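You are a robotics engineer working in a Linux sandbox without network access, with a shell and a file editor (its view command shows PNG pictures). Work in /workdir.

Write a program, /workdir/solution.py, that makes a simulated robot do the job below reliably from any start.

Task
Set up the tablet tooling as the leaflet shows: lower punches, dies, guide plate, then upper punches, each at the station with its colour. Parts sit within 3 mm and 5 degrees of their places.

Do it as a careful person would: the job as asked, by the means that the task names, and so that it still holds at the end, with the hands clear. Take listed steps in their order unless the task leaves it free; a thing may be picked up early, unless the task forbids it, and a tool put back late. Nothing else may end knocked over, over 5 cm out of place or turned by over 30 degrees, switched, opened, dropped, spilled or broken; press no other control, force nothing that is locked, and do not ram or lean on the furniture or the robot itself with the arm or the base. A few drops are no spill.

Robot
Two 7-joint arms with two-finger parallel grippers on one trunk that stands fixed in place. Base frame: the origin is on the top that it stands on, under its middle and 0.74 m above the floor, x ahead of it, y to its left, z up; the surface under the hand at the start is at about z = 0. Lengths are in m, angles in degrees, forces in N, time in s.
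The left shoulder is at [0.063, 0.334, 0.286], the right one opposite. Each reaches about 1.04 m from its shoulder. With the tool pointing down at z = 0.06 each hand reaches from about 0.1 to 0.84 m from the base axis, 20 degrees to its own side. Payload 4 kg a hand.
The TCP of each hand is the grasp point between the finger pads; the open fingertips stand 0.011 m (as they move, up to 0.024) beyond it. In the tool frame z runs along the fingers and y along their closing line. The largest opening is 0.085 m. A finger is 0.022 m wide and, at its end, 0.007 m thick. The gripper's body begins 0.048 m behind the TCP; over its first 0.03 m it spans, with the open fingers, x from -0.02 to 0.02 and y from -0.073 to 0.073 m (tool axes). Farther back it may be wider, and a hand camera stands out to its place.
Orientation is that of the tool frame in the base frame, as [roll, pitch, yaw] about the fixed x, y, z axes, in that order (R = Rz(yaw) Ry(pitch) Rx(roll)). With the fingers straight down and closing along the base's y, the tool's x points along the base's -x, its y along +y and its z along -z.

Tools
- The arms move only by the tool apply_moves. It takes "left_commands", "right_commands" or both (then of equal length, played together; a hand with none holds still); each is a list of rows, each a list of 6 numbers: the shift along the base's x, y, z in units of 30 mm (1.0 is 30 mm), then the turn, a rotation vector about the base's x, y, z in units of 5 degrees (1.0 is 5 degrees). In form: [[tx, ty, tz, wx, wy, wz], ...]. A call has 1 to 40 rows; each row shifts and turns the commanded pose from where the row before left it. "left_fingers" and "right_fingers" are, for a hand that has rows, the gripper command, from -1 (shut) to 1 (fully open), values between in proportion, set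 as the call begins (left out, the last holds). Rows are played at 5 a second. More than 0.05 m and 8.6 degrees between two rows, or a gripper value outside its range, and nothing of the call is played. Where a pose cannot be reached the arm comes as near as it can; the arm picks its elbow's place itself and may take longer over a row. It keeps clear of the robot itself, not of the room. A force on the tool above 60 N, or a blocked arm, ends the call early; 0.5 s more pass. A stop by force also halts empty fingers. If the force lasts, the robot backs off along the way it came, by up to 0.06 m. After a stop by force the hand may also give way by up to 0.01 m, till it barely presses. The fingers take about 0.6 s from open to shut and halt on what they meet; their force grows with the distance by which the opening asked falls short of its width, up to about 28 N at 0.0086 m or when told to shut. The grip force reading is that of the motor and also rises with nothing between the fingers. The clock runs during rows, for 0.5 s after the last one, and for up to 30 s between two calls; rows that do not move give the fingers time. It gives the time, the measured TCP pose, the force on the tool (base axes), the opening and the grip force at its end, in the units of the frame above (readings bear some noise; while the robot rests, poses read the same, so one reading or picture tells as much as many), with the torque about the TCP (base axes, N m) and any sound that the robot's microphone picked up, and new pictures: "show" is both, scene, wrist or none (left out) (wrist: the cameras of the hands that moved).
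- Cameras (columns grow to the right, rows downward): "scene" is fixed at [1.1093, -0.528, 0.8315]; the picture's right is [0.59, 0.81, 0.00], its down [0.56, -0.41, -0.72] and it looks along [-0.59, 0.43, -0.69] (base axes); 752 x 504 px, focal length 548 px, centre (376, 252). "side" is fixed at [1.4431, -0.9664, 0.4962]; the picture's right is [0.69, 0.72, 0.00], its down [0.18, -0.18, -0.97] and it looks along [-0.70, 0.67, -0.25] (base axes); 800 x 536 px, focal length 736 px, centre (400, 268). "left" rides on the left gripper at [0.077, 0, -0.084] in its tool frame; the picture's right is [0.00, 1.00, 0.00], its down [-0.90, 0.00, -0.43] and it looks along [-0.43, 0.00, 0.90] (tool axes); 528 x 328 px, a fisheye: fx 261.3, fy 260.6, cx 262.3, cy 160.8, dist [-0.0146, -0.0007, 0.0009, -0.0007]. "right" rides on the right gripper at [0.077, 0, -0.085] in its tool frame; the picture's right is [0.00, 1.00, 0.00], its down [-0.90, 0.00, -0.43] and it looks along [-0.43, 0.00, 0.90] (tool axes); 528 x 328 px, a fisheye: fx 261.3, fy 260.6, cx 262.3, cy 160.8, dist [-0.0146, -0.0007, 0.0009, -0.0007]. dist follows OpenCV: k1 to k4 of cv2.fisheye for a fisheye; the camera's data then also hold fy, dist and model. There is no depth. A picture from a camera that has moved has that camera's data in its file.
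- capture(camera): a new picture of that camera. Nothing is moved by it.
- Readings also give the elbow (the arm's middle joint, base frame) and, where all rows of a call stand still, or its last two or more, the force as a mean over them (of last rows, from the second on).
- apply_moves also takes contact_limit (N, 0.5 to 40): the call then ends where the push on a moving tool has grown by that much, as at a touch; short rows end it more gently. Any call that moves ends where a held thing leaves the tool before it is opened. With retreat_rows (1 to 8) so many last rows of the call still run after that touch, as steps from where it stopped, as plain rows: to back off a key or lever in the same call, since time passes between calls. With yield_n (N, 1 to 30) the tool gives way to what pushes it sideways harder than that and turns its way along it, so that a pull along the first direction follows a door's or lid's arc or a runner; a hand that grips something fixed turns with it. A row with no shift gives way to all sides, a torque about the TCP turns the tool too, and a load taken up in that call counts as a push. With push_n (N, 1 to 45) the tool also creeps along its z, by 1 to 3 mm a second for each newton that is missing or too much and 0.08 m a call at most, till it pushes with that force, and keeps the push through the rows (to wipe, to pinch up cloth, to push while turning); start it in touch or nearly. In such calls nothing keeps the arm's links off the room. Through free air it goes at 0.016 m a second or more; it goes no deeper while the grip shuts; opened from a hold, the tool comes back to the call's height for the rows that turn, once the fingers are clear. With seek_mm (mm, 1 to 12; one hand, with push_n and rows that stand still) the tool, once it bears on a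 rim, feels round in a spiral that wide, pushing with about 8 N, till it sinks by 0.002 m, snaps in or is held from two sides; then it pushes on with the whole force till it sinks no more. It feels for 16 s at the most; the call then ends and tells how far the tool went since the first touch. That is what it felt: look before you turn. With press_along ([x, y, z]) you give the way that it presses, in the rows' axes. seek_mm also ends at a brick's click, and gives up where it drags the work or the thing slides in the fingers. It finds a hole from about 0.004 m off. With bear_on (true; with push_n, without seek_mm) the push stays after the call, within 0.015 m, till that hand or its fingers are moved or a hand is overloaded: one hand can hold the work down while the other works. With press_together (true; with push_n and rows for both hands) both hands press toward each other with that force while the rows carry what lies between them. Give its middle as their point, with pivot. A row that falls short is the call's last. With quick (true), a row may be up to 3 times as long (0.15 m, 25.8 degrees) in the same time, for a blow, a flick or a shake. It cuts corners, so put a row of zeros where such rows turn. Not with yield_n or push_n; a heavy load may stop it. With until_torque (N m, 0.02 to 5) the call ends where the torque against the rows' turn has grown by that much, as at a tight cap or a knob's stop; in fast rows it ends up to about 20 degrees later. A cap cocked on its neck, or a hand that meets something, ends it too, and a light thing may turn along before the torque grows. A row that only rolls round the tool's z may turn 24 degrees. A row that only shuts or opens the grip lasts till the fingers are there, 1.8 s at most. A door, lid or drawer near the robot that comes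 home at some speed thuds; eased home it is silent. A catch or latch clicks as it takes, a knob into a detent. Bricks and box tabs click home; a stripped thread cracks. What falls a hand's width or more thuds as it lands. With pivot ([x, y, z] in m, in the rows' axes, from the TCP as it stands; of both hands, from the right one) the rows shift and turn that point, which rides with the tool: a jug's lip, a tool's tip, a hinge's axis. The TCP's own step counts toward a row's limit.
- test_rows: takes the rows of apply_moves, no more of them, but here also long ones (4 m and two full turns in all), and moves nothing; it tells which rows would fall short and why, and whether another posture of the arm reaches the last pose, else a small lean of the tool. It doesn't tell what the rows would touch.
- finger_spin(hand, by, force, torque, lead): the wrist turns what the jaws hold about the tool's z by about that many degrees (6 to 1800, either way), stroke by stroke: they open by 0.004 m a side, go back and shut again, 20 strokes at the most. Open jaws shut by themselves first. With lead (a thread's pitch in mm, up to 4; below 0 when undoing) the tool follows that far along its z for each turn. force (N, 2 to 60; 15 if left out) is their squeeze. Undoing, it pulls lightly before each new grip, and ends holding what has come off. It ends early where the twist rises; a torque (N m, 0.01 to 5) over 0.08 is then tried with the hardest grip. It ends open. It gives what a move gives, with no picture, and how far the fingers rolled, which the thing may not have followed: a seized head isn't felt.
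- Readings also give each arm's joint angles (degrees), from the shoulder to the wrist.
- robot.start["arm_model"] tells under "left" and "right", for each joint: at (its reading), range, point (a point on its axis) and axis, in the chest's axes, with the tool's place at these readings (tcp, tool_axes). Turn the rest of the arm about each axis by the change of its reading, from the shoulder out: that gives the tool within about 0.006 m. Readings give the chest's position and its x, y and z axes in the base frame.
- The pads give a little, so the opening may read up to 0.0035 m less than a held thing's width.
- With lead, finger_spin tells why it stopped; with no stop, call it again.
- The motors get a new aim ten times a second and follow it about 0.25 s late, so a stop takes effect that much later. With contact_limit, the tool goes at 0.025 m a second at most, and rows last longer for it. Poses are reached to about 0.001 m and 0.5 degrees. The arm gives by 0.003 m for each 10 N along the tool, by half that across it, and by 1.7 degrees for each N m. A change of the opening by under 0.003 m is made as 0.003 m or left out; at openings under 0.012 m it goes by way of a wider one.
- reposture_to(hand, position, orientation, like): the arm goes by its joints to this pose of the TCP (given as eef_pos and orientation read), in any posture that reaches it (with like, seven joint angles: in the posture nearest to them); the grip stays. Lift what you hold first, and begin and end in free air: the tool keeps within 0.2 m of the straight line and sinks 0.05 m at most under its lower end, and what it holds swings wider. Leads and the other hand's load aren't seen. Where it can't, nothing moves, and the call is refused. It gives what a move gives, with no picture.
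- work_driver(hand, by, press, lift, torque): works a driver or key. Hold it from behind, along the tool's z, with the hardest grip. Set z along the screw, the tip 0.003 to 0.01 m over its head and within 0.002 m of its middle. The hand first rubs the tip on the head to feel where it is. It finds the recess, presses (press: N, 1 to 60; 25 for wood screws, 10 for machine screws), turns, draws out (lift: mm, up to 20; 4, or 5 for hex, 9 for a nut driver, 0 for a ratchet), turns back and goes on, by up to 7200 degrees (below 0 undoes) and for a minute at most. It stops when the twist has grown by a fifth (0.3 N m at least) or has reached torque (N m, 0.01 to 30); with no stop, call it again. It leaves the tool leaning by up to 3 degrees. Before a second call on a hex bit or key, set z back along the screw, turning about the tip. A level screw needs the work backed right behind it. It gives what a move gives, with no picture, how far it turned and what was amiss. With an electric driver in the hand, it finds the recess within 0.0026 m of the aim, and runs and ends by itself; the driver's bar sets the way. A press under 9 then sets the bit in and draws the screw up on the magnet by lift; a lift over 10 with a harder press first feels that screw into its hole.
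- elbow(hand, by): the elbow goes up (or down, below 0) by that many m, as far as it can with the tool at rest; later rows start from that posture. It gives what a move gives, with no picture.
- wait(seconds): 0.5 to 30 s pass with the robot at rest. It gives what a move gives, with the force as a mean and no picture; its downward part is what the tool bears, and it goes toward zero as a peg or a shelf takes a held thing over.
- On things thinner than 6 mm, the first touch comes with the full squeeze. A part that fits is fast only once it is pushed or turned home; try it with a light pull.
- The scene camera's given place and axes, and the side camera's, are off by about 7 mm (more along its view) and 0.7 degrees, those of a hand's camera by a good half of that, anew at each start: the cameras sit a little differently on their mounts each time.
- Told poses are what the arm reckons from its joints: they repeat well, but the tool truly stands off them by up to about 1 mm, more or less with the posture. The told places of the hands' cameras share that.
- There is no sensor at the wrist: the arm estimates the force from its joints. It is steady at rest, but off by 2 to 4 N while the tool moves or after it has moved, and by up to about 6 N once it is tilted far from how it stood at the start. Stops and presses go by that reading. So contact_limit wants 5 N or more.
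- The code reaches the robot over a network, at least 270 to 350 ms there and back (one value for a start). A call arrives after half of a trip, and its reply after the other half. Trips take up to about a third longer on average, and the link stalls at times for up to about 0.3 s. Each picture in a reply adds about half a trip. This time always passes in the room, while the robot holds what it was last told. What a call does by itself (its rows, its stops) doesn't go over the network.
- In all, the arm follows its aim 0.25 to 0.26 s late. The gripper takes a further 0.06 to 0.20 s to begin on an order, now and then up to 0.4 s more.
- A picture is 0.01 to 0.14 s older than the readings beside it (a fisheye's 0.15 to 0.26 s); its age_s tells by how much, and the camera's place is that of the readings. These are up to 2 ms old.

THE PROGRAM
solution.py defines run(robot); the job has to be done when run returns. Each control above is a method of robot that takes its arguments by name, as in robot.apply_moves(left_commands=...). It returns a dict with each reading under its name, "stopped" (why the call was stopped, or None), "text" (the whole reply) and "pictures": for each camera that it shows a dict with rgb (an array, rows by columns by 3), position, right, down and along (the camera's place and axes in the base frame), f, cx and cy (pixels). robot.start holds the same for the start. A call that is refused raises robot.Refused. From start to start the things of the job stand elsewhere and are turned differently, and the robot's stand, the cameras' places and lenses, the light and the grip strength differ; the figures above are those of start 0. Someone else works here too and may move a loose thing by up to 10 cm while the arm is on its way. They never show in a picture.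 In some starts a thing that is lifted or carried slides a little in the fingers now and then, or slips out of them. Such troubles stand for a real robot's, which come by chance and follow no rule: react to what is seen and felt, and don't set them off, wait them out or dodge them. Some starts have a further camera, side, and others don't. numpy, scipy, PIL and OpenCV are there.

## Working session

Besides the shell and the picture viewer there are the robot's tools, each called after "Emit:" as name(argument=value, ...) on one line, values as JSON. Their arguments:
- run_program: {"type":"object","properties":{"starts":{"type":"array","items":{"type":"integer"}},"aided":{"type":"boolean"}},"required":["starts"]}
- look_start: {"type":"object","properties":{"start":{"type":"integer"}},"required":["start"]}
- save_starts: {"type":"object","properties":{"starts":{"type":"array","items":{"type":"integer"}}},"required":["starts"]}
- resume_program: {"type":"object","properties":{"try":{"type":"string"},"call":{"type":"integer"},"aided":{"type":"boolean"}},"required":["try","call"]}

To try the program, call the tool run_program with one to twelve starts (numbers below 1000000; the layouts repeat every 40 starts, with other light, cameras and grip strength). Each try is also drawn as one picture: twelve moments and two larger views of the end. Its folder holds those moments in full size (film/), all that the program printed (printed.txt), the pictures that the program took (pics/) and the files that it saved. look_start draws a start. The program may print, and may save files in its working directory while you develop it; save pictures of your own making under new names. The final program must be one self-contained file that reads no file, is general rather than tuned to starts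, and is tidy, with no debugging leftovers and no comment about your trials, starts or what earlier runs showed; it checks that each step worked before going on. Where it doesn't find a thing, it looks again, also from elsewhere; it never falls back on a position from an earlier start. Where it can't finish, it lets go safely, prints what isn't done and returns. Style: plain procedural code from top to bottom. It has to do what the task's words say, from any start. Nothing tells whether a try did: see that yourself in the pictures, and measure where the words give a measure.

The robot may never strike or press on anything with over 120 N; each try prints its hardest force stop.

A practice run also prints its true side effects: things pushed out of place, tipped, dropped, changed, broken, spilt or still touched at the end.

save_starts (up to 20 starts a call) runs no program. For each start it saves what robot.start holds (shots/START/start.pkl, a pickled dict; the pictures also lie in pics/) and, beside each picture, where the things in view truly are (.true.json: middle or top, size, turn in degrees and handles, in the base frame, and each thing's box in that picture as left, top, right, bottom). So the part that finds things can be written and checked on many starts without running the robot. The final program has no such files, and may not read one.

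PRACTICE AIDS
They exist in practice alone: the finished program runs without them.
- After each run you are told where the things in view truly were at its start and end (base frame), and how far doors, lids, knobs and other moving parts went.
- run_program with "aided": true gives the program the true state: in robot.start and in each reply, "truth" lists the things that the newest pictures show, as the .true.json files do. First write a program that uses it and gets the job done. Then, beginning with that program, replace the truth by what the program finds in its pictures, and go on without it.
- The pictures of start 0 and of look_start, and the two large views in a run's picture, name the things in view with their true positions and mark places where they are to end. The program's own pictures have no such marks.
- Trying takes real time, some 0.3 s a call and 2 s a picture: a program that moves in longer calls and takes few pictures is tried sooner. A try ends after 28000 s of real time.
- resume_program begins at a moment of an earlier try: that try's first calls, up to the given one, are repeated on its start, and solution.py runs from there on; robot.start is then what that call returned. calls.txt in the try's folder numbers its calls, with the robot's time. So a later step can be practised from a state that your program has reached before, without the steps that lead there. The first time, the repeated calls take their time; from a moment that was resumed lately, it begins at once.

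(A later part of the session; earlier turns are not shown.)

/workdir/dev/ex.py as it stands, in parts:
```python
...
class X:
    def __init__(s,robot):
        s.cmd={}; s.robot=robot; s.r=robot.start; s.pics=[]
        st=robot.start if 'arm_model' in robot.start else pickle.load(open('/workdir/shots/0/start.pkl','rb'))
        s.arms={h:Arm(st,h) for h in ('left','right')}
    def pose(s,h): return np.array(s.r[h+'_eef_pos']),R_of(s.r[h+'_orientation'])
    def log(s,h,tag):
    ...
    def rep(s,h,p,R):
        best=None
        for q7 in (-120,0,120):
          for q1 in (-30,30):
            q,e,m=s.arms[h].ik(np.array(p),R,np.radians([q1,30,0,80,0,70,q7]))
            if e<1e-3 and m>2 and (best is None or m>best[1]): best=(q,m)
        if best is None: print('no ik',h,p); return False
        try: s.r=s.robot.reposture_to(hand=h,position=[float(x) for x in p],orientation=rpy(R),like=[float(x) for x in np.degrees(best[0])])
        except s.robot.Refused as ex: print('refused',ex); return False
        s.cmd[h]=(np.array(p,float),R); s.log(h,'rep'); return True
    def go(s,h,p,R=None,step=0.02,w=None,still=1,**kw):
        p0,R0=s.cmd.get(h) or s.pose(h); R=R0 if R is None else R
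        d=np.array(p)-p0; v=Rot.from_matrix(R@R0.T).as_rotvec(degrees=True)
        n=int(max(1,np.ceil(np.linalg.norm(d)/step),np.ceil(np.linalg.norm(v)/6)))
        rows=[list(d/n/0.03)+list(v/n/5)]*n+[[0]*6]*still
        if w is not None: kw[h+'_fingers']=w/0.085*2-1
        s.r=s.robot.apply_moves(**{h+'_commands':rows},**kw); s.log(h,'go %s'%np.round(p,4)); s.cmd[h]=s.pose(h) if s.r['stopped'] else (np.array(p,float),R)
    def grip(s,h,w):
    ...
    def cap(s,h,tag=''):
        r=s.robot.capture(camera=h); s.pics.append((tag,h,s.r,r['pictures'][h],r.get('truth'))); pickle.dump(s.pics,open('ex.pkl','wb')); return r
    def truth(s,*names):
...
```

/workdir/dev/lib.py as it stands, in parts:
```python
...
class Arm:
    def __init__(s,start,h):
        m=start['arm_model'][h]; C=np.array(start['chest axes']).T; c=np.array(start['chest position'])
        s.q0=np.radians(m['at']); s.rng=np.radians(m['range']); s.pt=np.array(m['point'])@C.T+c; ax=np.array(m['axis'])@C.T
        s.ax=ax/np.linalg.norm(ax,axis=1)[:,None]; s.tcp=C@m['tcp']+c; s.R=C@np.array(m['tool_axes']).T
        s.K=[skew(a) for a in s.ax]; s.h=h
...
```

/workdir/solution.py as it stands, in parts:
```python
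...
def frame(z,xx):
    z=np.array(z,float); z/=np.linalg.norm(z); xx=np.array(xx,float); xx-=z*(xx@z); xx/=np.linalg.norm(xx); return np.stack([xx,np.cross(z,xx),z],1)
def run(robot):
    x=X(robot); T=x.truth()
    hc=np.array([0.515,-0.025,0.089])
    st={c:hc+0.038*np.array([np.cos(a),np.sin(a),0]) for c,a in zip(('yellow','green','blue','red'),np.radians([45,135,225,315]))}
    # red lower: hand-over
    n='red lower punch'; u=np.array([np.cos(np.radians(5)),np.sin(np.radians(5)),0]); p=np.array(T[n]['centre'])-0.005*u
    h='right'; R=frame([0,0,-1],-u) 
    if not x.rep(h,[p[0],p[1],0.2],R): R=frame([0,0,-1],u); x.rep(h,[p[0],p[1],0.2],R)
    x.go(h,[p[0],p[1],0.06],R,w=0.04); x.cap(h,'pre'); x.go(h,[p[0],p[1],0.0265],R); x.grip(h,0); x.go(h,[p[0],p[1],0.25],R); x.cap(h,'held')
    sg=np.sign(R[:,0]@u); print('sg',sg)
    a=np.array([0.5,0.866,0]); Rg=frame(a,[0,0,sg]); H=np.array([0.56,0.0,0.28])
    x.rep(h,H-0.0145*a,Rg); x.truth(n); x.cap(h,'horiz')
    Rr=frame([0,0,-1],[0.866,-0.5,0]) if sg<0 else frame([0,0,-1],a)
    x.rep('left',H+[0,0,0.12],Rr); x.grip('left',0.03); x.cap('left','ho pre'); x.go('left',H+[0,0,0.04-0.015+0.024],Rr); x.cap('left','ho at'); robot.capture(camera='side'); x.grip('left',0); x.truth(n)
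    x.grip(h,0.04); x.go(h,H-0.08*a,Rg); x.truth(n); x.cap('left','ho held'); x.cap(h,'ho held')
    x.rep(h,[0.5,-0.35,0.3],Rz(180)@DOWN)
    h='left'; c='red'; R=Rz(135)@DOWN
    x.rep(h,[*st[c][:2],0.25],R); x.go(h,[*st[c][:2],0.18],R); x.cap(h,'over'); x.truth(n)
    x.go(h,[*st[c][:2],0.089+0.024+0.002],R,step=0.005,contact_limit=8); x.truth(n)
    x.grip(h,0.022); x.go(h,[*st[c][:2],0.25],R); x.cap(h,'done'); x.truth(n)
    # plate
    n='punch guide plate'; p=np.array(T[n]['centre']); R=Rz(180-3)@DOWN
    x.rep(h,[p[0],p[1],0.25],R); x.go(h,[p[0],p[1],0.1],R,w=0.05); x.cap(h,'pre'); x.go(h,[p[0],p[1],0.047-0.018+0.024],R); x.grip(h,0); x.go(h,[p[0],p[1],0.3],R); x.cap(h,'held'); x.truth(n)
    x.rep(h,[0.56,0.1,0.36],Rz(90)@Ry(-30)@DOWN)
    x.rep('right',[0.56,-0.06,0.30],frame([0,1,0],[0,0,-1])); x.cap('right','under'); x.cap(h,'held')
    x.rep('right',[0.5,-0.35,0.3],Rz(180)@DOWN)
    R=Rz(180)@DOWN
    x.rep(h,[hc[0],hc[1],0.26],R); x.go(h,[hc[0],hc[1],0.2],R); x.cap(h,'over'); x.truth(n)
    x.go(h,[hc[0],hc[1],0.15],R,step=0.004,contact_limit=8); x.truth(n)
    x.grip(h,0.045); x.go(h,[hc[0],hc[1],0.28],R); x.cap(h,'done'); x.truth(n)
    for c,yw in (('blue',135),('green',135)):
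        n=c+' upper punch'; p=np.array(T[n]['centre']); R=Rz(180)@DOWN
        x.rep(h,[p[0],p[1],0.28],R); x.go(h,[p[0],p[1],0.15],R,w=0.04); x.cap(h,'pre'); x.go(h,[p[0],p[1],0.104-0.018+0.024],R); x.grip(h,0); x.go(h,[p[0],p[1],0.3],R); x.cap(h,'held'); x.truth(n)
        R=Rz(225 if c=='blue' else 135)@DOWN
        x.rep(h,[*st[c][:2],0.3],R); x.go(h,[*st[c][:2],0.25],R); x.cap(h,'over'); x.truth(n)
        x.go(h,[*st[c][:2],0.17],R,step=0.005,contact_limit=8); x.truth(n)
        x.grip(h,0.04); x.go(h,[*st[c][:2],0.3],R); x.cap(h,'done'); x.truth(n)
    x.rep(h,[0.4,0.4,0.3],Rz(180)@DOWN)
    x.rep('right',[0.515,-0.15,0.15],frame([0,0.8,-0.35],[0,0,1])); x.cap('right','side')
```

View /workdir/v/a.png

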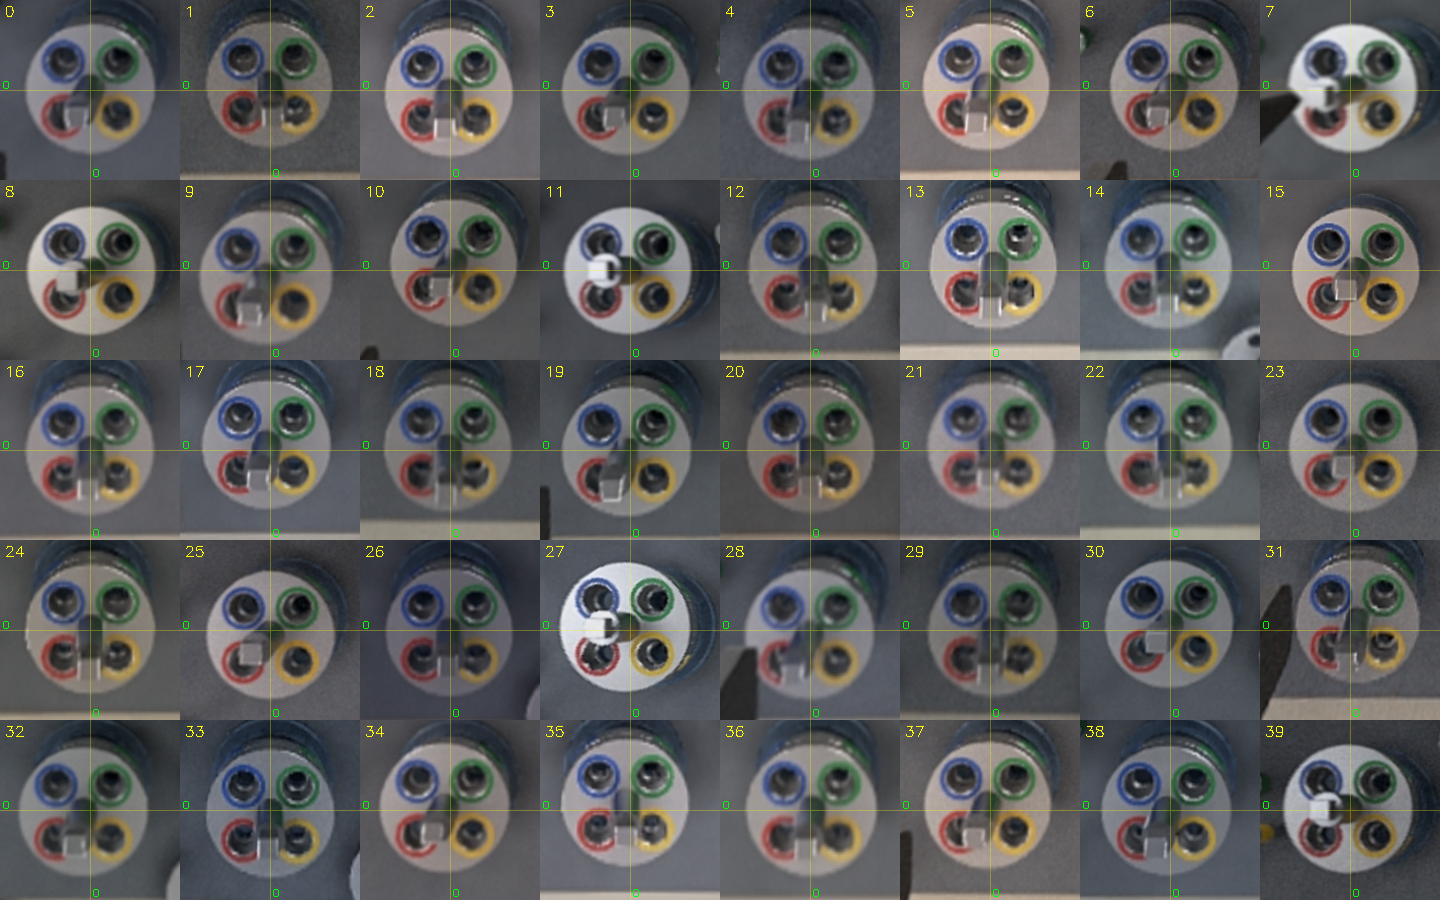

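```bash
cd /workdir; mkdir -p src
cat > src/a_base.py <<'E'
"""Sets up the tablet tooling: lower punches, dies, guide plate, then upper punches.

The hand cameras are calibrated on the coloured rings of the tooling head. Each part is
found by fitting its outline, taken with a grasp that is checked for reach and clearance,
measured again in the fingers, lowered to its seat and checked there. A part that lies on
its side is turned upright in the air and passed to the other hand.

Lengths are in metres and angles in degrees. A pose is a pair (position, rotation matrix).
A part's own frame has its origin in the middle of its foot and z along its axis.
"""
import itertools
from types import SimpleNamespace

import cv2
import numpy as np
from scipy.optimize import least_squares, linear_sum_assignment
from scipy.spatial.transform import Rotation

# ------------------------------------------------------------------------------ the kit

HANDS = ("left", "right")
HUES = {"red": 0.0, "yellow": 45.0, "green": 138.0, "blue": 222.0}
TIP_RADIUS = {"red": 0.004, "yellow": 0.005, "green": 0.00625, "blue": 0.008}

BOARD_TOP = 0.009
HEAD_TOP = 0.089
POST_TOP = 0.139
STATION_RADIUS = 0.038
RING_RADIUS = 0.0215
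LOOSE_TOP = 0.104
SEAT_HEIGHT = {"lower punch": 0.021, "die": 0.075, "guide plate": 0.127, "upper punch": 0.091}

# Boxes in the kit's frame (origin under the head, x toward the board's front): low and high corner.
BOARD = ((-0.12, -0.38, -0.01), (0.16, 0.38, BOARD_TOP))
RACKS = (((0.058, -0.378, 0.0), (0.102, -0.172, 0.035)),
         ((-0.062, 0.142, 0.0), (-0.018, 0.363, 0.055)))

UP = np.array([0.0, 0.0, 1.0])
TOOL_DOWN = np.diag([-1.0, 1.0, -1.0])
FULL_OPENING = 0.085


class Unfinished(Exception):
    """The job cannot be carried on."""


# ----------------------------------------------------------------------------- geometry

def turn(axis, degrees):
    """Rotation matrices about 'x', 'y' or 'z', one for each angle."""
    angle = np.radians(np.asarray(degrees, float))
    i, j, k = {"x": (1, 2, 0), "y": (2, 0, 1), "z": (0, 1, 2)}[axis]
    matrix = np.zeros(angle.shape + (3, 3))
    matrix[..., i, i] = matrix[..., j, j] = np.cos(angle)
    matrix[..., j, i] = np.sin(angle)
    matrix[..., i, j] = -np.sin(angle)
    matrix[..., k, k] = 1.0
    return matrix


def spin(vector):
    """Rotation matrix of a rotation vector in radians."""
    return cv2.Rodrigues(np.asarray(vector, float))[0]


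def unit(vectors):
    return vectors / (np.linalg.norm(vectors, axis=-1, keepdims=True) + 1e-12)


def around(degrees):
    """Level unit vectors at these bearings."""
    return turn("z", degrees)[..., 0]


def compose(outer, inner):
    return outer[0] + outer[1] @ inner[0], outer[1] @ inner[1]


def invert(pose):
    return -pose[1].T @ pose[0], pose[1].T


def place(pose, points):
    return pose[0] + np.asarray(points) @ pose[1].T


def raised(pose, height):
    return pose[0] + height * UP, pose[1]


def tilt_of(pose):
    return np.degrees(np.arccos(np.clip(pose[1][2, 2], -1.0, 1.0)))


def frame_along(axis):
    """The least rotation that takes z to this axis."""
    return Rotation.align_vectors([axis], [UP])[0].as_matrix()


# ------------------------------------------------------------------------------- solids

def box(pose, low, high):
    low, high = np.array(low, float), np.array(high, float)
    return place(pose, (low + high) / 2), pose[1], abs(high - low) / 2, False


def cylinder(pose, radius, foot, top):
    return place(pose, (foot + top) / 2 * UP), pose[1], np.array([radius, radius, (top - foot) / 2]), True


def distance_to(solids, points):
    """Signed distance from each point to the nearest of these solids."""
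    nearest = np.ones(points.shape[:-1])
    flat = points.reshape(-1, 3)
    if not len(flat):
        return nearest
    low, high = flat.min(0) - 0.04, flat.max(0) + 0.04
    for centre, axes, half, is_round in solids:
        extent = abs(axes) @ half
        if np.any(centre + extent < low) or np.any(centre - extent > high):
            continue
        x, y, z = abs(axes.T @ (flat - centre).T)
        if is_round:
            x = np.hypot(x, y) - half[0]
            y = np.minimum(x, 0.0)
        else:
            x, y = x - half[0], y - half[1]
        z = z - half[2]
        outside = np.sqrt(np.maximum(x, 0) ** 2 + np.maximum(y, 0) ** 2 + np.maximum(z, 0) ** 2)
        inside = np.minimum(np.maximum(x if is_round else np.maximum(x, y), z), 0.0)
        nearest = np.minimum(nearest, (outside + inside).reshape(nearest.shape))
    return nearest


def fingertip(opening):
    """How far the fingertips stand beyond the TCP at this opening."""
    return np.sqrt(0.0575 ** 2 - (opening / 2 - 0.0055) ** 2) - 0.033


def finger_boxes(opening):
    tip, inner = fingertip(opening), opening / 2
    return [((-x, side * inner, tip - back), (x, side * (inner + thick), tip - front))
            for side in (-1, 1) for x, thick, front, back in ((0.011, 0.007, 0.0, 0.006), (0.011, 0.0145, 0.006, 0.04))]


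def body_boxes(opening):
    tip, inner = fingertip(opening), opening / 2
    widest = 0.062 + 0.16 * opening
    knuckles = [((-0.018, side * (inner - 0.002), tip - 0.06), (0.018, side * (inner + 0.035), tip - 0.042))
                for side in (-1, 1)]
    return knuckles + [((-0.02, -widest, -0.095), (0.02, widest, -0.046)),
                       ((-0.056, -0.04, -0.125), (0.04, 0.04, -0.08)),
                       ((0.04, -0.015, -0.125), (0.099, 0.015, -0.079)),
                       ((-0.047, -0.047, -0.36), (0.047, 0.047, -0.125)),
                       ((0.047, -0.047, -0.2), (0.082, 0.047, -0.145))]


def hand_solids(pose, opening):
    return [box(pose, *corners) for corners in finger_boxes(opening) + body_boxes(opening)]


def skin(boxes, spacing):
    """Points on the faces of these boxes."""
    points = []
    for low, high in boxes:
        lines = [np.linspace(a, b, int(np.ceil(abs(b - a) / spacing)) + 1) for a, b in zip(low, high)]
        grid = np.stack(np.meshgrid(*lines, indexing="ij"), -1)
        on_face = np.ones(grid.shape[:3], bool)
        on_face[1:-1, 1:-1, 1:-1] = False
        points.append(grid[on_face])
    return np.vstack(points)


def hand_points(opening):
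    """Points on the hand in the tool frame, and the extra room that each of them needs."""
    fingers = skin(finger_boxes(opening), 0.006)
    knuckles = skin(body_boxes(opening)[:3], 0.013)
    body = skin(body_boxes(opening)[3:], 0.025)
    room = np.repeat([0.0, 0.003, 0.008], [len(fingers), len(knuckles), len(body)])
    return np.vstack([fingers, knuckles, body]), room


def clearance(solids, positions, rotations, points, room=0.0):
    """For each tool pose, the least gap between these tool-frame points and the solids."""
    cloud = positions[:, None] + points @ np.swapaxes(rotations, 1, 2)
    return (distance_to(solids, cloud) - room).min(1)


def ground_solids(job):
    table = box((np.zeros(3), np.eye(3)), (-2, -2, -1), (2, 2, 0))
    return [table] + ([box(job.kit, *BOARD)] if job.kit else [])


def kit_solids(job):
    head = [cylinder(job.kit, 0.072, 0.0, 0.03), cylinder(job.kit, 0.064, 0.0, HEAD_TOP),
            cylinder(job.kit, 0.014, HEAD_TOP, POST_TOP)]
    return head + [box(job.kit, *rack) for rack in RACKS]


def leaflet_room(job):
    """The wedge behind the board in which the leaflet's stand may be."""
    if not job.kit:
        return [box((np.zeros(3), np.eye(3)), (-1, -1, 0), (1.5, 1, 0.265))]
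    face = compose(job.kit, (np.array([-0.135, 0.0, 0.0]), turn("y", -32)))
    return [box(face, (-0.02, -0.35, 0.0), (0.0, 0.35, 0.315)),
            box(job.kit, (-0.45, -0.35, 0.0), (-0.3, 0.35, 0.27))]


def part_solids(part, pose):
    return [cylinder(pose, max(r0, r1), z0, z1) for (z0, r0), (z1, r1) in itertools.pairwise(part.profile) if z1 > z0]


def part_points(part):
    """Points on a part's surface in its own frame."""
    heights = np.union1d(np.arange(0, part.length, 0.012), part.profile[:, 0])
    radii = np.interp(heights, *part.profile.T)
    points = radii[:, None, None] * around(np.arange(0, 360, 20)) + heights[:, None, None] * UP
    return points.reshape(-1, 3)


def obstacles(job, hand, skip=None):
    """Everything above the table and the board that this hand has to keep clear of."""
    solids = leaflet_room(job) + (kit_solids(job) if job.kit else [])
    for part in job.parts:
        if part is not skip and part is not job.held[hand] and part.pose:
            solids += part_solids(part, part.pose)
    other = other_hand(hand)
    solids += hand_solids(tool_pose(job, other), job.reading[other + "_width"])
    for arm in job.arms.values():
        solids.append(cylinder((arm.shoulder * [1, 1, 0], np.eye(3)), 0.065, 0.0, arm.shoulder[2] + 0.07))
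    return solids


# --------------------------------------------------------------------------------- arms

def other_hand(hand):
    return HANDS[1 - HANDS.index(hand)]


def read_arm(start, hand):
    model = start["arm_model"][hand]
    points = np.array(model["point"] + [model["tcp"]])
    lengths = np.linalg.norm(points[[3, 5, 7]] - points[[1, 3, 5]], axis=1)
    shoulder = np.array([points[0, 0], points[0, 1], points[1, 2]]) + start["chest position"]
    return SimpleNamespace(shoulder=shoulder, lengths=lengths, mirror=-np.sign(model["axis"][0][2]))


def forward(arm, joints):
    """Tool positions and rotations for rows of joint angles."""
    q = np.moveaxis(np.asarray(joints, float), -1, 0)
    upper = turn("z", -arm.mirror * q[0]) @ turn("y", q[1])
    fore = upper @ turn("z", arm.mirror * q[2]) @ turn("y", q[3])
    tool = fore @ turn("z", arm.mirror * q[4]) @ turn("y", q[5]) @ turn("z", arm.mirror * q[6] + 180)
    return arm.shoulder + sum(length * link[..., 2] for length, link in zip(arm.lengths, (upper, fore, tool))), tool


def inverse(arm, positions, rotations):
    """Elbow-up joint angles for these tool poses, and their margin to the limits (below 0: out of reach)."""
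    upper, fore, tool = arm.lengths
    wrist = positions - tool * rotations[..., 2] - arm.shoulder
    bearing = np.degrees(np.arctan2(wrist[..., 1], wrist[..., 0]))
    bend = np.arccos(np.clip(((wrist ** 2).sum(-1) - upper ** 2 - fore ** 2) / (2 * upper * fore), -1, 1))
    pitch = np.degrees(np.arctan2(np.hypot(wrist[..., 0], wrist[..., 1]), wrist[..., 2])
                       - np.arctan2(fore * np.sin(bend), upper + fore * np.cos(bend)))
    bend = np.degrees(bend)
    rest = np.swapaxes(turn("z", bearing) @ turn("y", pitch + bend), -1, -2) @ rotations @ turn("z", 180)
    roll = np.degrees(np.arctan2(rest[..., 1, 2], rest[..., 0, 2]))
    flex = np.degrees(np.arccos(np.clip(rest[..., 2, 2], -1, 1)))
    twist = np.degrees(np.arctan2(rest[..., 2, 1], -rest[..., 2, 0]))
    joints = np.stack([-arm.mirror * bearing, pitch, 0 * pitch, bend, arm.mirror * roll, flex, arm.mirror * twist], -1)
    margin = np.min([130 - abs(bearing), bend - 20, 141 - bend, 150 - abs(roll), flex - 18, 113 - flex,
                     168 - abs(twist)], axis=0)
    return joints, margin


def joints_of(job, hand):
    return np.array(job.reading[hand + "_joint angles"])


def tool_pose(job, hand):
    rotation = Rotation.from_euler("xyz", job.reading[hand + "_orientation"], degrees=True).as_matrix()
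    return np.array(job.reading[hand + "_eef_pos"]), rotation


# ------------------------------------------------------------------------------- motion

def take_reading(job, reading):
    job.reading = reading
    for hand, part in job.held.items():
        if part:
            part.pose = compose(tool_pose(job, hand), job.in_hand[hand])


def roll_pitch_yaw(rotation):
    yaw = np.degrees(np.arctan2(rotation[1, 0], rotation[0, 0]))
    rest = turn("z", -yaw) @ rotation
    return [float(np.degrees(np.arctan2(-rest[1, 2], rest[1, 1]))),
            float(np.degrees(np.arctan2(-rest[2, 0], rest[0, 0]))), float(yaw)]


def reposture(job, hand, joints, pose=None, splits=2):
    """Goes by the joints to this posture, in halves if the whole way is refused."""
    pose = pose or forward(job.arms[hand], joints)
    try:
        take_reading(job, job.robot.reposture_to(hand=hand, position=pose[0].tolist(),
                                                 orientation=roll_pitch_yaw(pose[1]), like=joints.tolist()))
    except job.robot.Refused:
        return (splits > 0 and reposture(job, hand, (joints_of(job, hand) + joints) / 2, None, splits - 1)
                and reposture(job, hand, joints, pose, splits - 1))
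    arrived = not job.reading["stopped"] and np.linalg.norm(tool_pose(job, hand)[0] - pose[0]) < 0.004
    job.commanded[hand] = pose if arrived else tool_pose(job, hand)
    return arrived


def travel(job, hand, pose):
    """Takes the tool through free air to this pose, arching over whatever is in the way."""
    arm = job.arms[hand]
    start, (goal, margin) = joints_of(job, hand), inverse(arm, *pose)
    if margin < -6:
        return False
    points, room = hand_points(job.reading[hand + "_width"])
    if job.held[hand]:
        load = place(job.in_hand[hand], part_points(job.held[hand]))
        points, room = np.vstack([points, load]), np.r_[room, np.zeros(len(load))]
    solids = obstacles(job, hand) + ground_solids(job)
    wanted = min(0.025, 0.85 * clearance(solids, *forward(arm, [start, goal]), points, room).min())
    lift = np.array([0, -1.0, 0, 0, 0, 0, 0])
    routes = [[goal]] + [[(start + goal) / 2 + by * lift, goal] for by in (5, 10, 16)]
    routes += [[start + by * lift, goal + by * lift, goal] for by in (8, 16, 26)]
    gaps = []
    for route in routes:
        legs = [np.linspace(a, b, 3 + int(abs(b - a)[:4].max() / 1.5 + abs(b - a)[4:].max() / 8))[1:]
                for a, b in itertools.pairwise([start] + route)]
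        gaps.append(clearance(solids, *forward(arm, np.vstack(legs)), points, room).min())
        if gaps[-1] >= wanted:
            break
    if max(gaps) < min(wanted, 0.004):
        return False
    *stops, goal = routes[int(np.argmax(gaps))]
    return all(reposture(job, hand, stop) for stop in stops) and reposture(job, hand, goal, pose)


def slide(job, hand, pose, speed=0.1, **options):
    """Moves the tool straight to this pose. Tells whether it got there unstopped."""
    start = job.commanded[hand]
    shift = pose[0] - start[0]
    twist = Rotation.from_matrix(pose[1] @ start[1].T).as_rotvec(degrees=True)
    count = int(np.clip(np.ceil(max(np.linalg.norm(shift) * 5 / speed, np.linalg.norm(twist) / 4)), 1, 39))
    rows = [(np.r_[shift / 0.03, twist / 5] / count).tolist()] * count + [[0.0] * 6]
    take_reading(job, job.robot.apply_moves(**{hand + "_commands": rows}, **options))
    reached = tool_pose(job, hand)[0]
    if not job.reading["stopped"] and np.linalg.norm(reached - pose[0]) < 0.004:
        job.commanded[hand] = pose
        return True
    share = (reached - start[0]) @ shift / (shift @ shift + 1e-12)
    job.commanded[hand] = start[0] + share * shift, spin(np.radians(twist) * np.clip(share, 0, 1)) @ start[1]
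    return False


def set_fingers(job, hand, opening):
    """Drives the fingers to this opening and gives the opening that they came to."""
    order = float(np.clip(2 * opening / FULL_OPENING - 1, -1, 1))
    take_reading(job, job.robot.apply_moves(**{hand + "_commands": [[0.0] * 6] * 4, hand + "_fingers": order}))
    return job.reading[hand + "_width"]


def park(job, hand):
    """Puts the hand high on its own side, out of the other's way."""
    arm = job.arms[hand]
    bearing = arm.mirror * 28
    pose = arm.shoulder * [1, 1, 0] + 0.36 * around(bearing) + 0.4 * UP, turn("z", bearing + 180) @ TOOL_DOWN
    return np.linalg.norm(tool_pose(job, hand)[0] - pose[0]) < 0.01 or travel(job, hand, pose)


E
cat > src/b_see.py <<'E'
# ----------------------------------------------------------------------------- pictures

CAMERA_IN_TOOL = np.array([0.077, 0.0, -0.0845])
CAMERA_SLANT = 25.5


def make_view(picture, hand=None):
    """A picture with its camera, its brightness and the strength of each of the four colours."""
    rgb = picture["rgb"].astype(np.float32)
    red, green, blue = np.moveaxis(rgb, 2, 0)
    warm, limy = red - (green + blue) / 2, (green - blue) * np.sqrt(0.75)
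    maps = {"grey": rgb.mean(2) / 255}
    for colour, hue in HUES.items():
        cos, sin, _ = around(hue)
        maps[colour] = ((warm * cos + limy * sin - 1.2 * abs(limy * cos - warm * sin))
                        / (rgb.max(2) + 25)).astype(np.float32)
    left, _, right = np.linalg.svd(np.column_stack([picture["right"], picture["down"], picture["along"]]))
    told = np.array(picture["position"], float), left @ right
    return SimpleNamespace(hand=hand, maps=maps, told=told, camera=told, near=[], lens=picture.get("dist"),
                           focal=np.array([picture["f"], picture.get("fy", picture["f"])]),
                           centre=np.array([picture["cx"], picture["cy"]]))


def photograph(job, hand):
    view = make_view(job.robot.capture(camera=hand)["pictures"][hand], hand)
    view.camera = compose(view.told, job.mount[hand])
    view.near = [solid for side in HANDS for solid in hand_solids(tool_pose(job, side), job.reading[side + "_width"])
                 if distance_to([solid], view.camera[0][None])[0] > 0.02]
    return view


def project(view, points):
    x, y, z = np.moveaxis((points - view.camera[0]) @ view.camera[1], -1, 0)
    if view.lens is None:
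        scale = 1 / np.maximum(z, 1e-3)
    else:
        off_axis = np.hypot(x, y) + 1e-12
        angle = np.arctan2(off_axis, z)
        scale = angle * np.polyval(np.r_[view.lens[::-1], 1.0], angle ** 2) / off_axis
    return np.stack([x * scale, y * scale], -1) * view.focal + view.centre


def rays(view, pixels):
    """Directions in the base frame that a hand camera sees at these pixels."""
    flat = (pixels - view.centre) / view.focal
    bent = angle = np.linalg.norm(flat, axis=-1, keepdims=True)
    for _ in range(4):
        angle = bent / np.polyval(np.r_[view.lens[::-1], 1.0], angle ** 2)
    return np.concatenate([unit(flat) * np.sin(angle), np.cos(angle)], -1) @ view.camera[1].T


def in_frame(view, pixels, border=5):
    height, width = view.maps["grey"].shape
    inside = np.all((pixels > border) & (pixels < [width - border, height - border]), axis=-1)
    return inside & (np.linalg.norm(pixels - view.centre, axis=-1) < 0.53 * width - border)


def sample(image, pixels, smooth=cv2.INTER_CUBIC):
    return cv2.remap(image, pixels.astype(np.float32), None, smooth)


def hidden(eye, points, solids):
    """Which of these points the solids hide from the eye."""
    steps = np.r_[np.arange(0.003, 0.03, 0.003), np.arange(0.03, 0.15, 0.006)]
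    lines = points[:, None] + steps[:, None] * unit(eye - points)[:, None]
    return distance_to(solids, lines).min(1) < -0.0004


def circle(centre, radius, count):
    """Points of a level circle, with their tangents and outward directions."""
    outward = around(np.arange(count) * 360 / count)
    return centre + radius * outward, np.cross(UP, outward), outward


def edge_normals(view, points, tangents, outwards):
    """Pixels of these outline points, the outward normals there and how squarely each edge is seen."""
    pixels, along, out = project(view, np.stack([points, points + 1e-4 * tangents, points + 1e-4 * outwards]))
    normals = unit((along - pixels)[:, ::-1] * [1, -1])
    facing = ((out - pixels) * normals).sum(1) * np.linalg.norm(points - view.camera[0], axis=1) / (1e-4 * view.focal[0])
    return pixels, normals * np.where(facing < 0, -1, 1)[:, None], abs(facing)


def find_edges(image, pixels, normals, reach, signed=True):
    """Looks along each normal for the place where the image falls off. Gives offsets and strengths."""
    steps = np.arange(-reach - 1.5, reach + 1.6, 0.5)
    profile = sample(image, pixels[:, None] + steps[:, None] * normals[:, None])
    fall = profile[:, :-4] - profile[:, 4:]
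    fall = fall if signed else abs(fall)
    steps = steps[2:-2]
    peak = np.zeros(fall.shape, bool)
    peak[:, 1:-1] = (fall[:, 1:-1] >= fall[:, :-2]) & (fall[:, 1:-1] > fall[:, 2:])
    best = np.argmax(np.where(peak, fall * (1 - 0.4 * (steps / (reach + 0.5)) ** 2), -1), axis=1)
    rows, middle = np.arange(len(best)), np.clip(best, 1, len(steps) - 2)
    before, at, after = fall[rows, middle - 1], fall[rows, middle], fall[rows, middle + 1]
    offsets = steps[middle] + 0.25 * (before - after) / np.minimum(before - 2 * at + after, -1e-6)
    return offsets, np.where(peak[rows, best], at, 0.0)


def look(job, hand, target, distance=0.22, bearing=None, slant=28.0, unlike=()):
    """Takes a picture of the target from about this bearing and slant, or from another side than the given views."""
    options = np.array(list(itertools.product(np.arange(0, 360, 20), (0, 15, 30), (-22, -11, 0, 11),
                                              (distance, distance + 0.04, distance + 0.09))))
    yaw, lean, off_axis, reach = options.T
    rotations = turn("z", yaw) @ turn("y", lean) @ TOOL_DOWN
    sight = (rotations @ turn("y", -CAMERA_SLANT - off_axis))[..., 2]
    eyes = target - reach[:, None] * sight
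    positions = eyes - rotations @ CAMERA_IN_TOOL
    joints, margin = inverse(job.arms[hand], positions, rotations)
    cost = (abs(np.degrees(np.arccos(-sight[:, 2])) - slant) / 10 + abs(off_axis) / 30 + (reach - distance) * 25
            + abs(joints - joints_of(job, hand)).max(1) / 70 + 100 * (margin < 0))
    if bearing is not None:
        cost += np.linalg.norm(unit(-sight * [1, 1, 0]) - around(bearing), axis=1) * 3
    for view in unlike:
        cost += 12 * np.maximum(0, 0.55 - np.linalg.norm(sight - unit(target - view.camera[0]), axis=1))
    solids = obstacles(job, hand) + ground_solids(job)
    cover = [solid for solid in kit_solids(job) if distance_to([solid], target[None])[0] > 0.002] if job.kit else []
    best = np.argsort(cost)[:80]
    cost[best] += 100 * (clearance(solids, positions[best], rotations[best], *hand_points(FULL_OPENING)) < 0.02)
    cost[best] += [3 * hidden(eye, target[None], cover)[0] for eye in eyes[best]]
    for index in best[np.argsort(cost[best])][:4]:
        if cost[index] < 100 and travel(job, hand, (positions[index], rotations[index])):
            return [photograph(job, hand)]
    return []


# ----------------------------------------------------------------------------- the head

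def spot_head(views):
    """The head's middle, the bearing of its first station and the colours in turn, roughly; or None."""
    step = 0.003
    grid = np.stack(np.meshgrid(np.arange(0.1, 0.95, step), np.arange(-0.65, 0.65, step), [HEAD_TOP],
                                indexing="ij"), -1)[:, :, 0]
    radius = np.hypot(*np.mgrid[-10:11, -10:11]) * step
    ring, beside = abs(radius - 0.019) < 0.003, (radius < 0.011) | (abs(radius - 0.028) < 0.002)
    kernel = (ring / ring.sum() - beside / beside.sum()).astype(np.float32)
    best, found = 0.07, None
    for view in views:
        pixels = project(view, grid)
        rings = np.stack([cv2.filter2D(sample(view.maps[colour].clip(0), pixels, cv2.INTER_LINEAR), -1, kernel)
                          for colour in HUES])
        for bearing in range(0, 90, 5):
            shifts = np.round(around(bearing + np.arange(4) * 90)[:, :2] * STATION_RADIUS / step).astype(int)
            stations = np.stack([np.roll(rings, -shift, (1, 2)) for shift in shifts])
            score = np.sqrt(stations.max(0).clip(0)).mean(0) ** 2
            cell = np.unravel_index(np.argmax(score), score.shape)
            if score[cell] > best:
                order = linear_sum_assignment(-stations[:, :, cell[0], cell[1]])[1]
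                best, found = score[cell], (grid[cell], bearing, [list(HUES)[k] for k in order])
    return found


def station_centres(middle, bearing):
    return middle + STATION_RADIUS * around(bearing + np.arange(4) * 90)


def calibrate(views, middle, bearing, colours):
    """Fits the head's rings in one hand's views, together with that camera's seat on its mount.

    Gives the mount's correction, the head's middle and bearing, and the share of the rings that matched.
    """
    def unpack(values):
        return (values[:3] * 0.004, spin(values[3:6] * 0.007)), middle + values[6:9] * [0.02, 0.02, 0.0005], \
            bearing + values[9] * 10

    def ring_points(values):
        mount, centre, angle = unpack(values)
        for view in views:
            view.camera = compose(view.told, mount)
        return [circle(station, RING_RADIUS, 36) for station in station_centres(centre, angle)], centre

    def misfit(values, edges):
        rings = ring_points(values)[0]
        return np.concatenate([((project(view, rings[k][0][seen]) - pixels) * normals).sum(1)
                               for view, k, seen, pixels, normals in edges] + [0.5 * values])

    values, matched = np.zeros(10), 0.0
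    for reach in (12, 8, 5, 3, 2):
        rings, centre = ring_points(values)
        post = [cylinder((centre, np.eye(3)), 0.016, 0.0, POST_TOP - HEAD_TOP)]
        edges, expected = [], 0
        for view, k in itertools.product(views, range(4)):
            pixels, normals, _ = edge_normals(view, *rings[k])
            offsets, strength = find_edges(view.maps[colours[k]], pixels, normals, reach)
            visible = in_frame(view, pixels) & ~hidden(view.camera[0], rings[k][0], post + view.near)
            seen = visible & (strength > 0.12)
            expected += visible.sum()
            edges.append((view, k, seen, (pixels + offsets[:, None] * normals)[seen], normals[seen]))
        fit = least_squares(misfit, values, args=(edges,), loss="soft_l1", f_scale=reach / 8, max_nfev=15)
        values, matched = fit.x, (abs(fit.fun[:-10]) < 0.7).sum() / max(expected, 1)
    ring_points(values)
    return *unpack(values), matched


def orient_kit(views, middle, bearing):
    """The kit's frame: of the four ways round, the one with white racks where they belong."""
    def whiteness(kit):
        tops = [place(kit, np.linspace((x, low[1], high[2]), (x, high[1], high[2]), 12)[1:-1])
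                for low, high in RACKS for x in (low[0] + 0.006, high[0] - 0.006)]
        bare = place(kit, [(x, y, BOARD_TOP) for x in (-0.1, 0.14) for y in np.linspace(-0.35, 0.35, 15)])
        contrast = 0.0
        for points, sign in [(top, 0.25) for top in tops] + [(bare, -1)]:
            pixels = [(view, project(view, points)) for view in views]
            shades = np.concatenate([sample(view.maps["grey"], at[None])[0][in_frame(view, at)] for view, at in pixels])
            contrast += sign * (shades.mean() if len(shades) else 0.4)
        return contrast

    return max(((middle * [1, 1, 0], turn("z", bearing + 45 + quarter)) for quarter in range(0, 360, 90)), key=whiteness)


def find_head(job):
    """Finds the head, calibrates both cameras on it and notes where each arm reckons its stations to be."""
    views = [make_view(picture) for name, picture in job.robot.start["pictures"].items() if name != "side"]
    found = spot_head(views)
    for hand, x in itertools.product(HANDS, (0.5, 0.65, 0.35)):
        if found:
            break
        park(job, other_hand(hand))
        views += look(job, hand, np.array([x, job.arms[hand].mirror * 0.15, 0.0]), 0.45, slant=10)
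        found = spot_head(views)
    if not found:
        raise Unfinished("the tooling head was not found")
    job.kit = orient_kit(views, *found[:2])
    for hand in HANDS:
        park(job, hand)
    survey = []
    for hand in HANDS:
        toward = found[0] - job.arms[hand].shoulder
        outward = np.degrees(np.arctan2(toward[1], toward[0]))
        shots = []
        for sides in (((-120, 0.22, 25), (-45, 0.3, 5), (10, 0.21, 25), (70, 0.28, 20), (130, 0.22, 30)),
                      ((90, 0.26, 25), (-20, 0.24, 10), (-90, 0.3, 25))):
            for side, distance, slant in sides:
                shots += look(job, hand, found[0], distance, outward + side, slant)
            found = spot_head(shots) or found
            job.mount[hand], middle, bearing, matched = calibrate(shots, *found)
            if matched > 0.7 and len(shots) > 3:
                break
        else:
            raise Unfinished("the head's rings could not be measured")
        found = middle, bearing, found[2]
        job.kit = orient_kit(shots + survey, middle, bearing)
        job.stations[hand] = dict(zip(found[2], station_centres(middle, bearing)), middle=middle)
        survey += shots + survey_side(job, hand)
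        park(job, hand)
    return survey


def survey_side(job, hand):
    """Pictures of this hand's half of the board and the table round it."""
    side = np.sign(job.kit[1][1, 1]) * job.arms[hand].mirror
    views = []
    for x, y in ((-0.05, 0.2), (0.14, 0.22), (0.12, 0.4), (-0.06, 0.41)):
        views += look(job, hand, place(job.kit, (x, side * y, 0.0)), 0.32, slant=12)
    return views


E
cat > src/z_run.py <<'E'
def new_job(robot):
    job = SimpleNamespace(robot=robot, reading=robot.start, kit=None, stations={}, parts=[],
                          arms={hand: read_arm(robot.start, hand) for hand in HANDS},
                          mount={hand: (np.zeros(3), np.eye(3)) for hand in HANDS},
                          held=dict.fromkeys(HANDS), in_hand=dict.fromkeys(HANDS))
    job.commanded = {hand: tool_pose(job, hand) for hand in HANDS}
    return job


def run(robot):
    job = new_job(robot)
    views = find_head(job)
    print(job.mount, job.stations, job.kit)
E
cat > dev/wrap.py <<'E'


# ---- development wrapper: records every call
import pickle as _pk, time as _tm, traceback as _tb, gzip as _gz
_run=run
class _Rec:
    def __init__(s,robot):
        s._r=robot; s.Refused=robot.Refused; s.start=robot.start; s.f=open('rec.pkl','wb'); s.n=0; s._save('start',{},robot.start)
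    def _save(s,name,kw,r):
        if isinstance(r,dict) and r.get('pictures'):
            r=dict(r); r['pictures']={c:dict(p,rgb=cv2.imencode('.png',p['rgb'])[1]) for c,p in r['pictures'].items()}
        _pk.dump((name,kw,r),s.f); s.f.flush()
    def __getattr__(s,name):
        def call(**kw):
            s.n+=1
            try: r=getattr(s._r,name)(**kw)
            except s.Refused as e:
                print('  [%d] REFUSED'%s.n,name,str(e)[:300]); s._save(name,kw,str(e)); raise
            s._save(name,kw,r)
            extra=[l for l in r['text'].split('\n') if l and not l.startswith(('left_','right_','chest','clock','left joints','right joints')) and name!='capture']
            if extra and 'changed by as much' not in extra[0]: print('  [%d] t=%.0f'%(s.n,r.get('clock',0)),name,[e[:160] for e in extra])
            return r
        return call
def run(robot):
    t=_tm.time(); c=_tm.process_time()
    _run(_Rec(robot))
    print('real %.0f cpu %.0f'%(_tm.time()-t,_tm.process_time()-c))
E
cat > dev/build.py <<'E'
import glob,sys
s=''.join(open(f).read() for f in sorted(glob.glob('/workdir/src/*.py')))
open('/workdir/dev/main.py','w').write(s)
if 'dev' in sys.argv: s+=open('/workdir/dev/wrap.py').read()
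if 'only' not in sys.argv: open('/workdir/solution.py','w').write(s)
E
python3 dev/build.py dev; cat > dev/t_head.py <<'E'
import sys; sys.path.insert(0,'/workdir/dev')
from main import *
import pickle,json,glob,time
def truth(s):
    T={}
    for f in glob.glob(f'/workdir/shots/{s%40}/pics/*.true.json'):
        for t in json.load(open(f))['things']: T[t['name']]=t
    return T
if __name__=='__main__':
  for s in range(40):
    st=pickle.load(open(f'/workdir/shots/{s}/start.pkl','rb')); T=truth(s); t=time.time()
    job=new_job(SimpleNamespace(start=st))
    views=[make_view(p) for n,p in st['pictures'].items() if n!='side']
    f=spot_head(views); kit=orient_kit(views,*f[:2])
    e=[np.linalg.norm(forward(job.arms[h],joints_of(job,h))[0]-tool_pose(job,h)[0])+np.abs(forward(job.arms[h],joints_of(job,h))[1]-tool_pose(job,h)[1]).max() for h in HANDS]
    print(s,np.round((f[0]-T['tooling head']['centre'])[:2]*1e3),f[1],''.join(c[0] for c in f[2]),round(np.degrees(np.arctan2(kit[1][1,0],kit[1][0,0]))+90-T['tooling head']['yaw']),np.round(e,3),round(time.time()-t,1),end=' | ' if s%2==0 else '\n')
E
python3 dev/t_head.py
```

```text
0 [-1. -1.] 45 ygbr 0 [0.003 0.016] 0.7 | 1 [ 8. -7.] 45 ygbr 0 [0.007 0.017] 0.7
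2 [ 3. -3.] 45 ygbr 0 [0.014 0.01 ] 0.7 | 3 [ 0. -4.] 45 ygbr 0 [0.005 0.013] 0.6
4 [-3.  0.] 45 ygbr 0 [0.002 0.016] 0.7 | 5 [ 0. -7.] 45 ygbr 0 [0.008 0.016] 0.7
6 [-3.  2.] 45 ygbr 0 [0.007 0.014] 0.7 | 7 [2. 3.] 0 rygb 0 [0.003 0.012] 0.7
8 [2. 1.] 45 ygbr 0 [0.006 0.014] 0.7 | 9 [ 9. -5.] 45 ygbr 0 [0.008 0.002] 0.7
10 [-6.  2.] 45 ygbr 0 [0.003 0.015] 0.6 | 11 [-1.  3.] 0 rygb 0 [0.008 0.01 ] 0.7
12 [0. 2.] 45 ygbr 0 [0.007 0.009] 0.6 | 13 [-3.  4.] 45 ygbr 0 [0.006 0.016] 0.7
14 [-3. -2.] 45 ygbr 0 [0.004 0.017] 0.9 | 15 [3. 5.] 45 ygbr 0 [0.004 0.014] 0.6
16 [0. 1.] 45 ygbr 0 [0.006 0.003] 0.6 | 17 [-6. -4.] 45 ygbr 0 [0.012 0.012] 0.6
18 [ 0. -2.] 45 ygbr 0 [0.006 0.012] 0.7 | 19 [ 2. -3.] 45 ygbr 0 [0.008 0.012] 0.6
20 [-3. 16.] 45 ygbr 0 [0.002 0.007] 0.9 | 21 [-4.  2.] 45 ygbr 0 [0.006 0.006] 0.6
22 [-3.  0.] 45 ygbr 0 [0.004 0.003] 0.6 | 23 [-3.  3.] 45 ygbr 0 [0.007 0.016] 0.7
24 [-6.  7.] 45 ygbr 0 [0.003 0.005] 0.7 | 25 [16.  6.] 45 ygbr 0 [0.008 0.016] 0.6
26 [3. 0.] 45 ygbr 0 [0.013 0.006] 0.6 | 27 [-7.  3.] 0 rygb 0 [0.009 0.01 ] 0.6
28 [ 6. -1.] 45 ygbr 0 [0.004 0.016] 0.7 | 29 [3. 2.] 45 ygbr 0 [0.005 0.003] 0.7
30 [-5. -2.] 45 ygbr 0 [0.007 0.019] 0.7 | 31 [-9.  6.] 45 ygbr 0 [0.007 0.017] 0.7
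32 [ 3. -8.] 45 ygbr 0 [0.008 0.014] 0.6 | 33 [-1. -8.] 45 ygbr 0 [0.005 0.005] 0.7
34 [-3. -7.] 45 ygbr 0 [0.005 0.014] 0.7 | 35 [-7. -6.] 45 ygbr 0 [0.004 0.012] 0.6
36 [0. 1.] 45 ygbr 0 [0.004 0.003] 0.7 | 37 [-9.  4.] 45 ygbr 0 [0.012 0.012] 0.6
38 [ 0. -5.] 45 ygbr 0 [0.008 0.014] 0.7 | 39 [-4.  3.] 0 rygb 0 [0.01  0.013] 0.7
```

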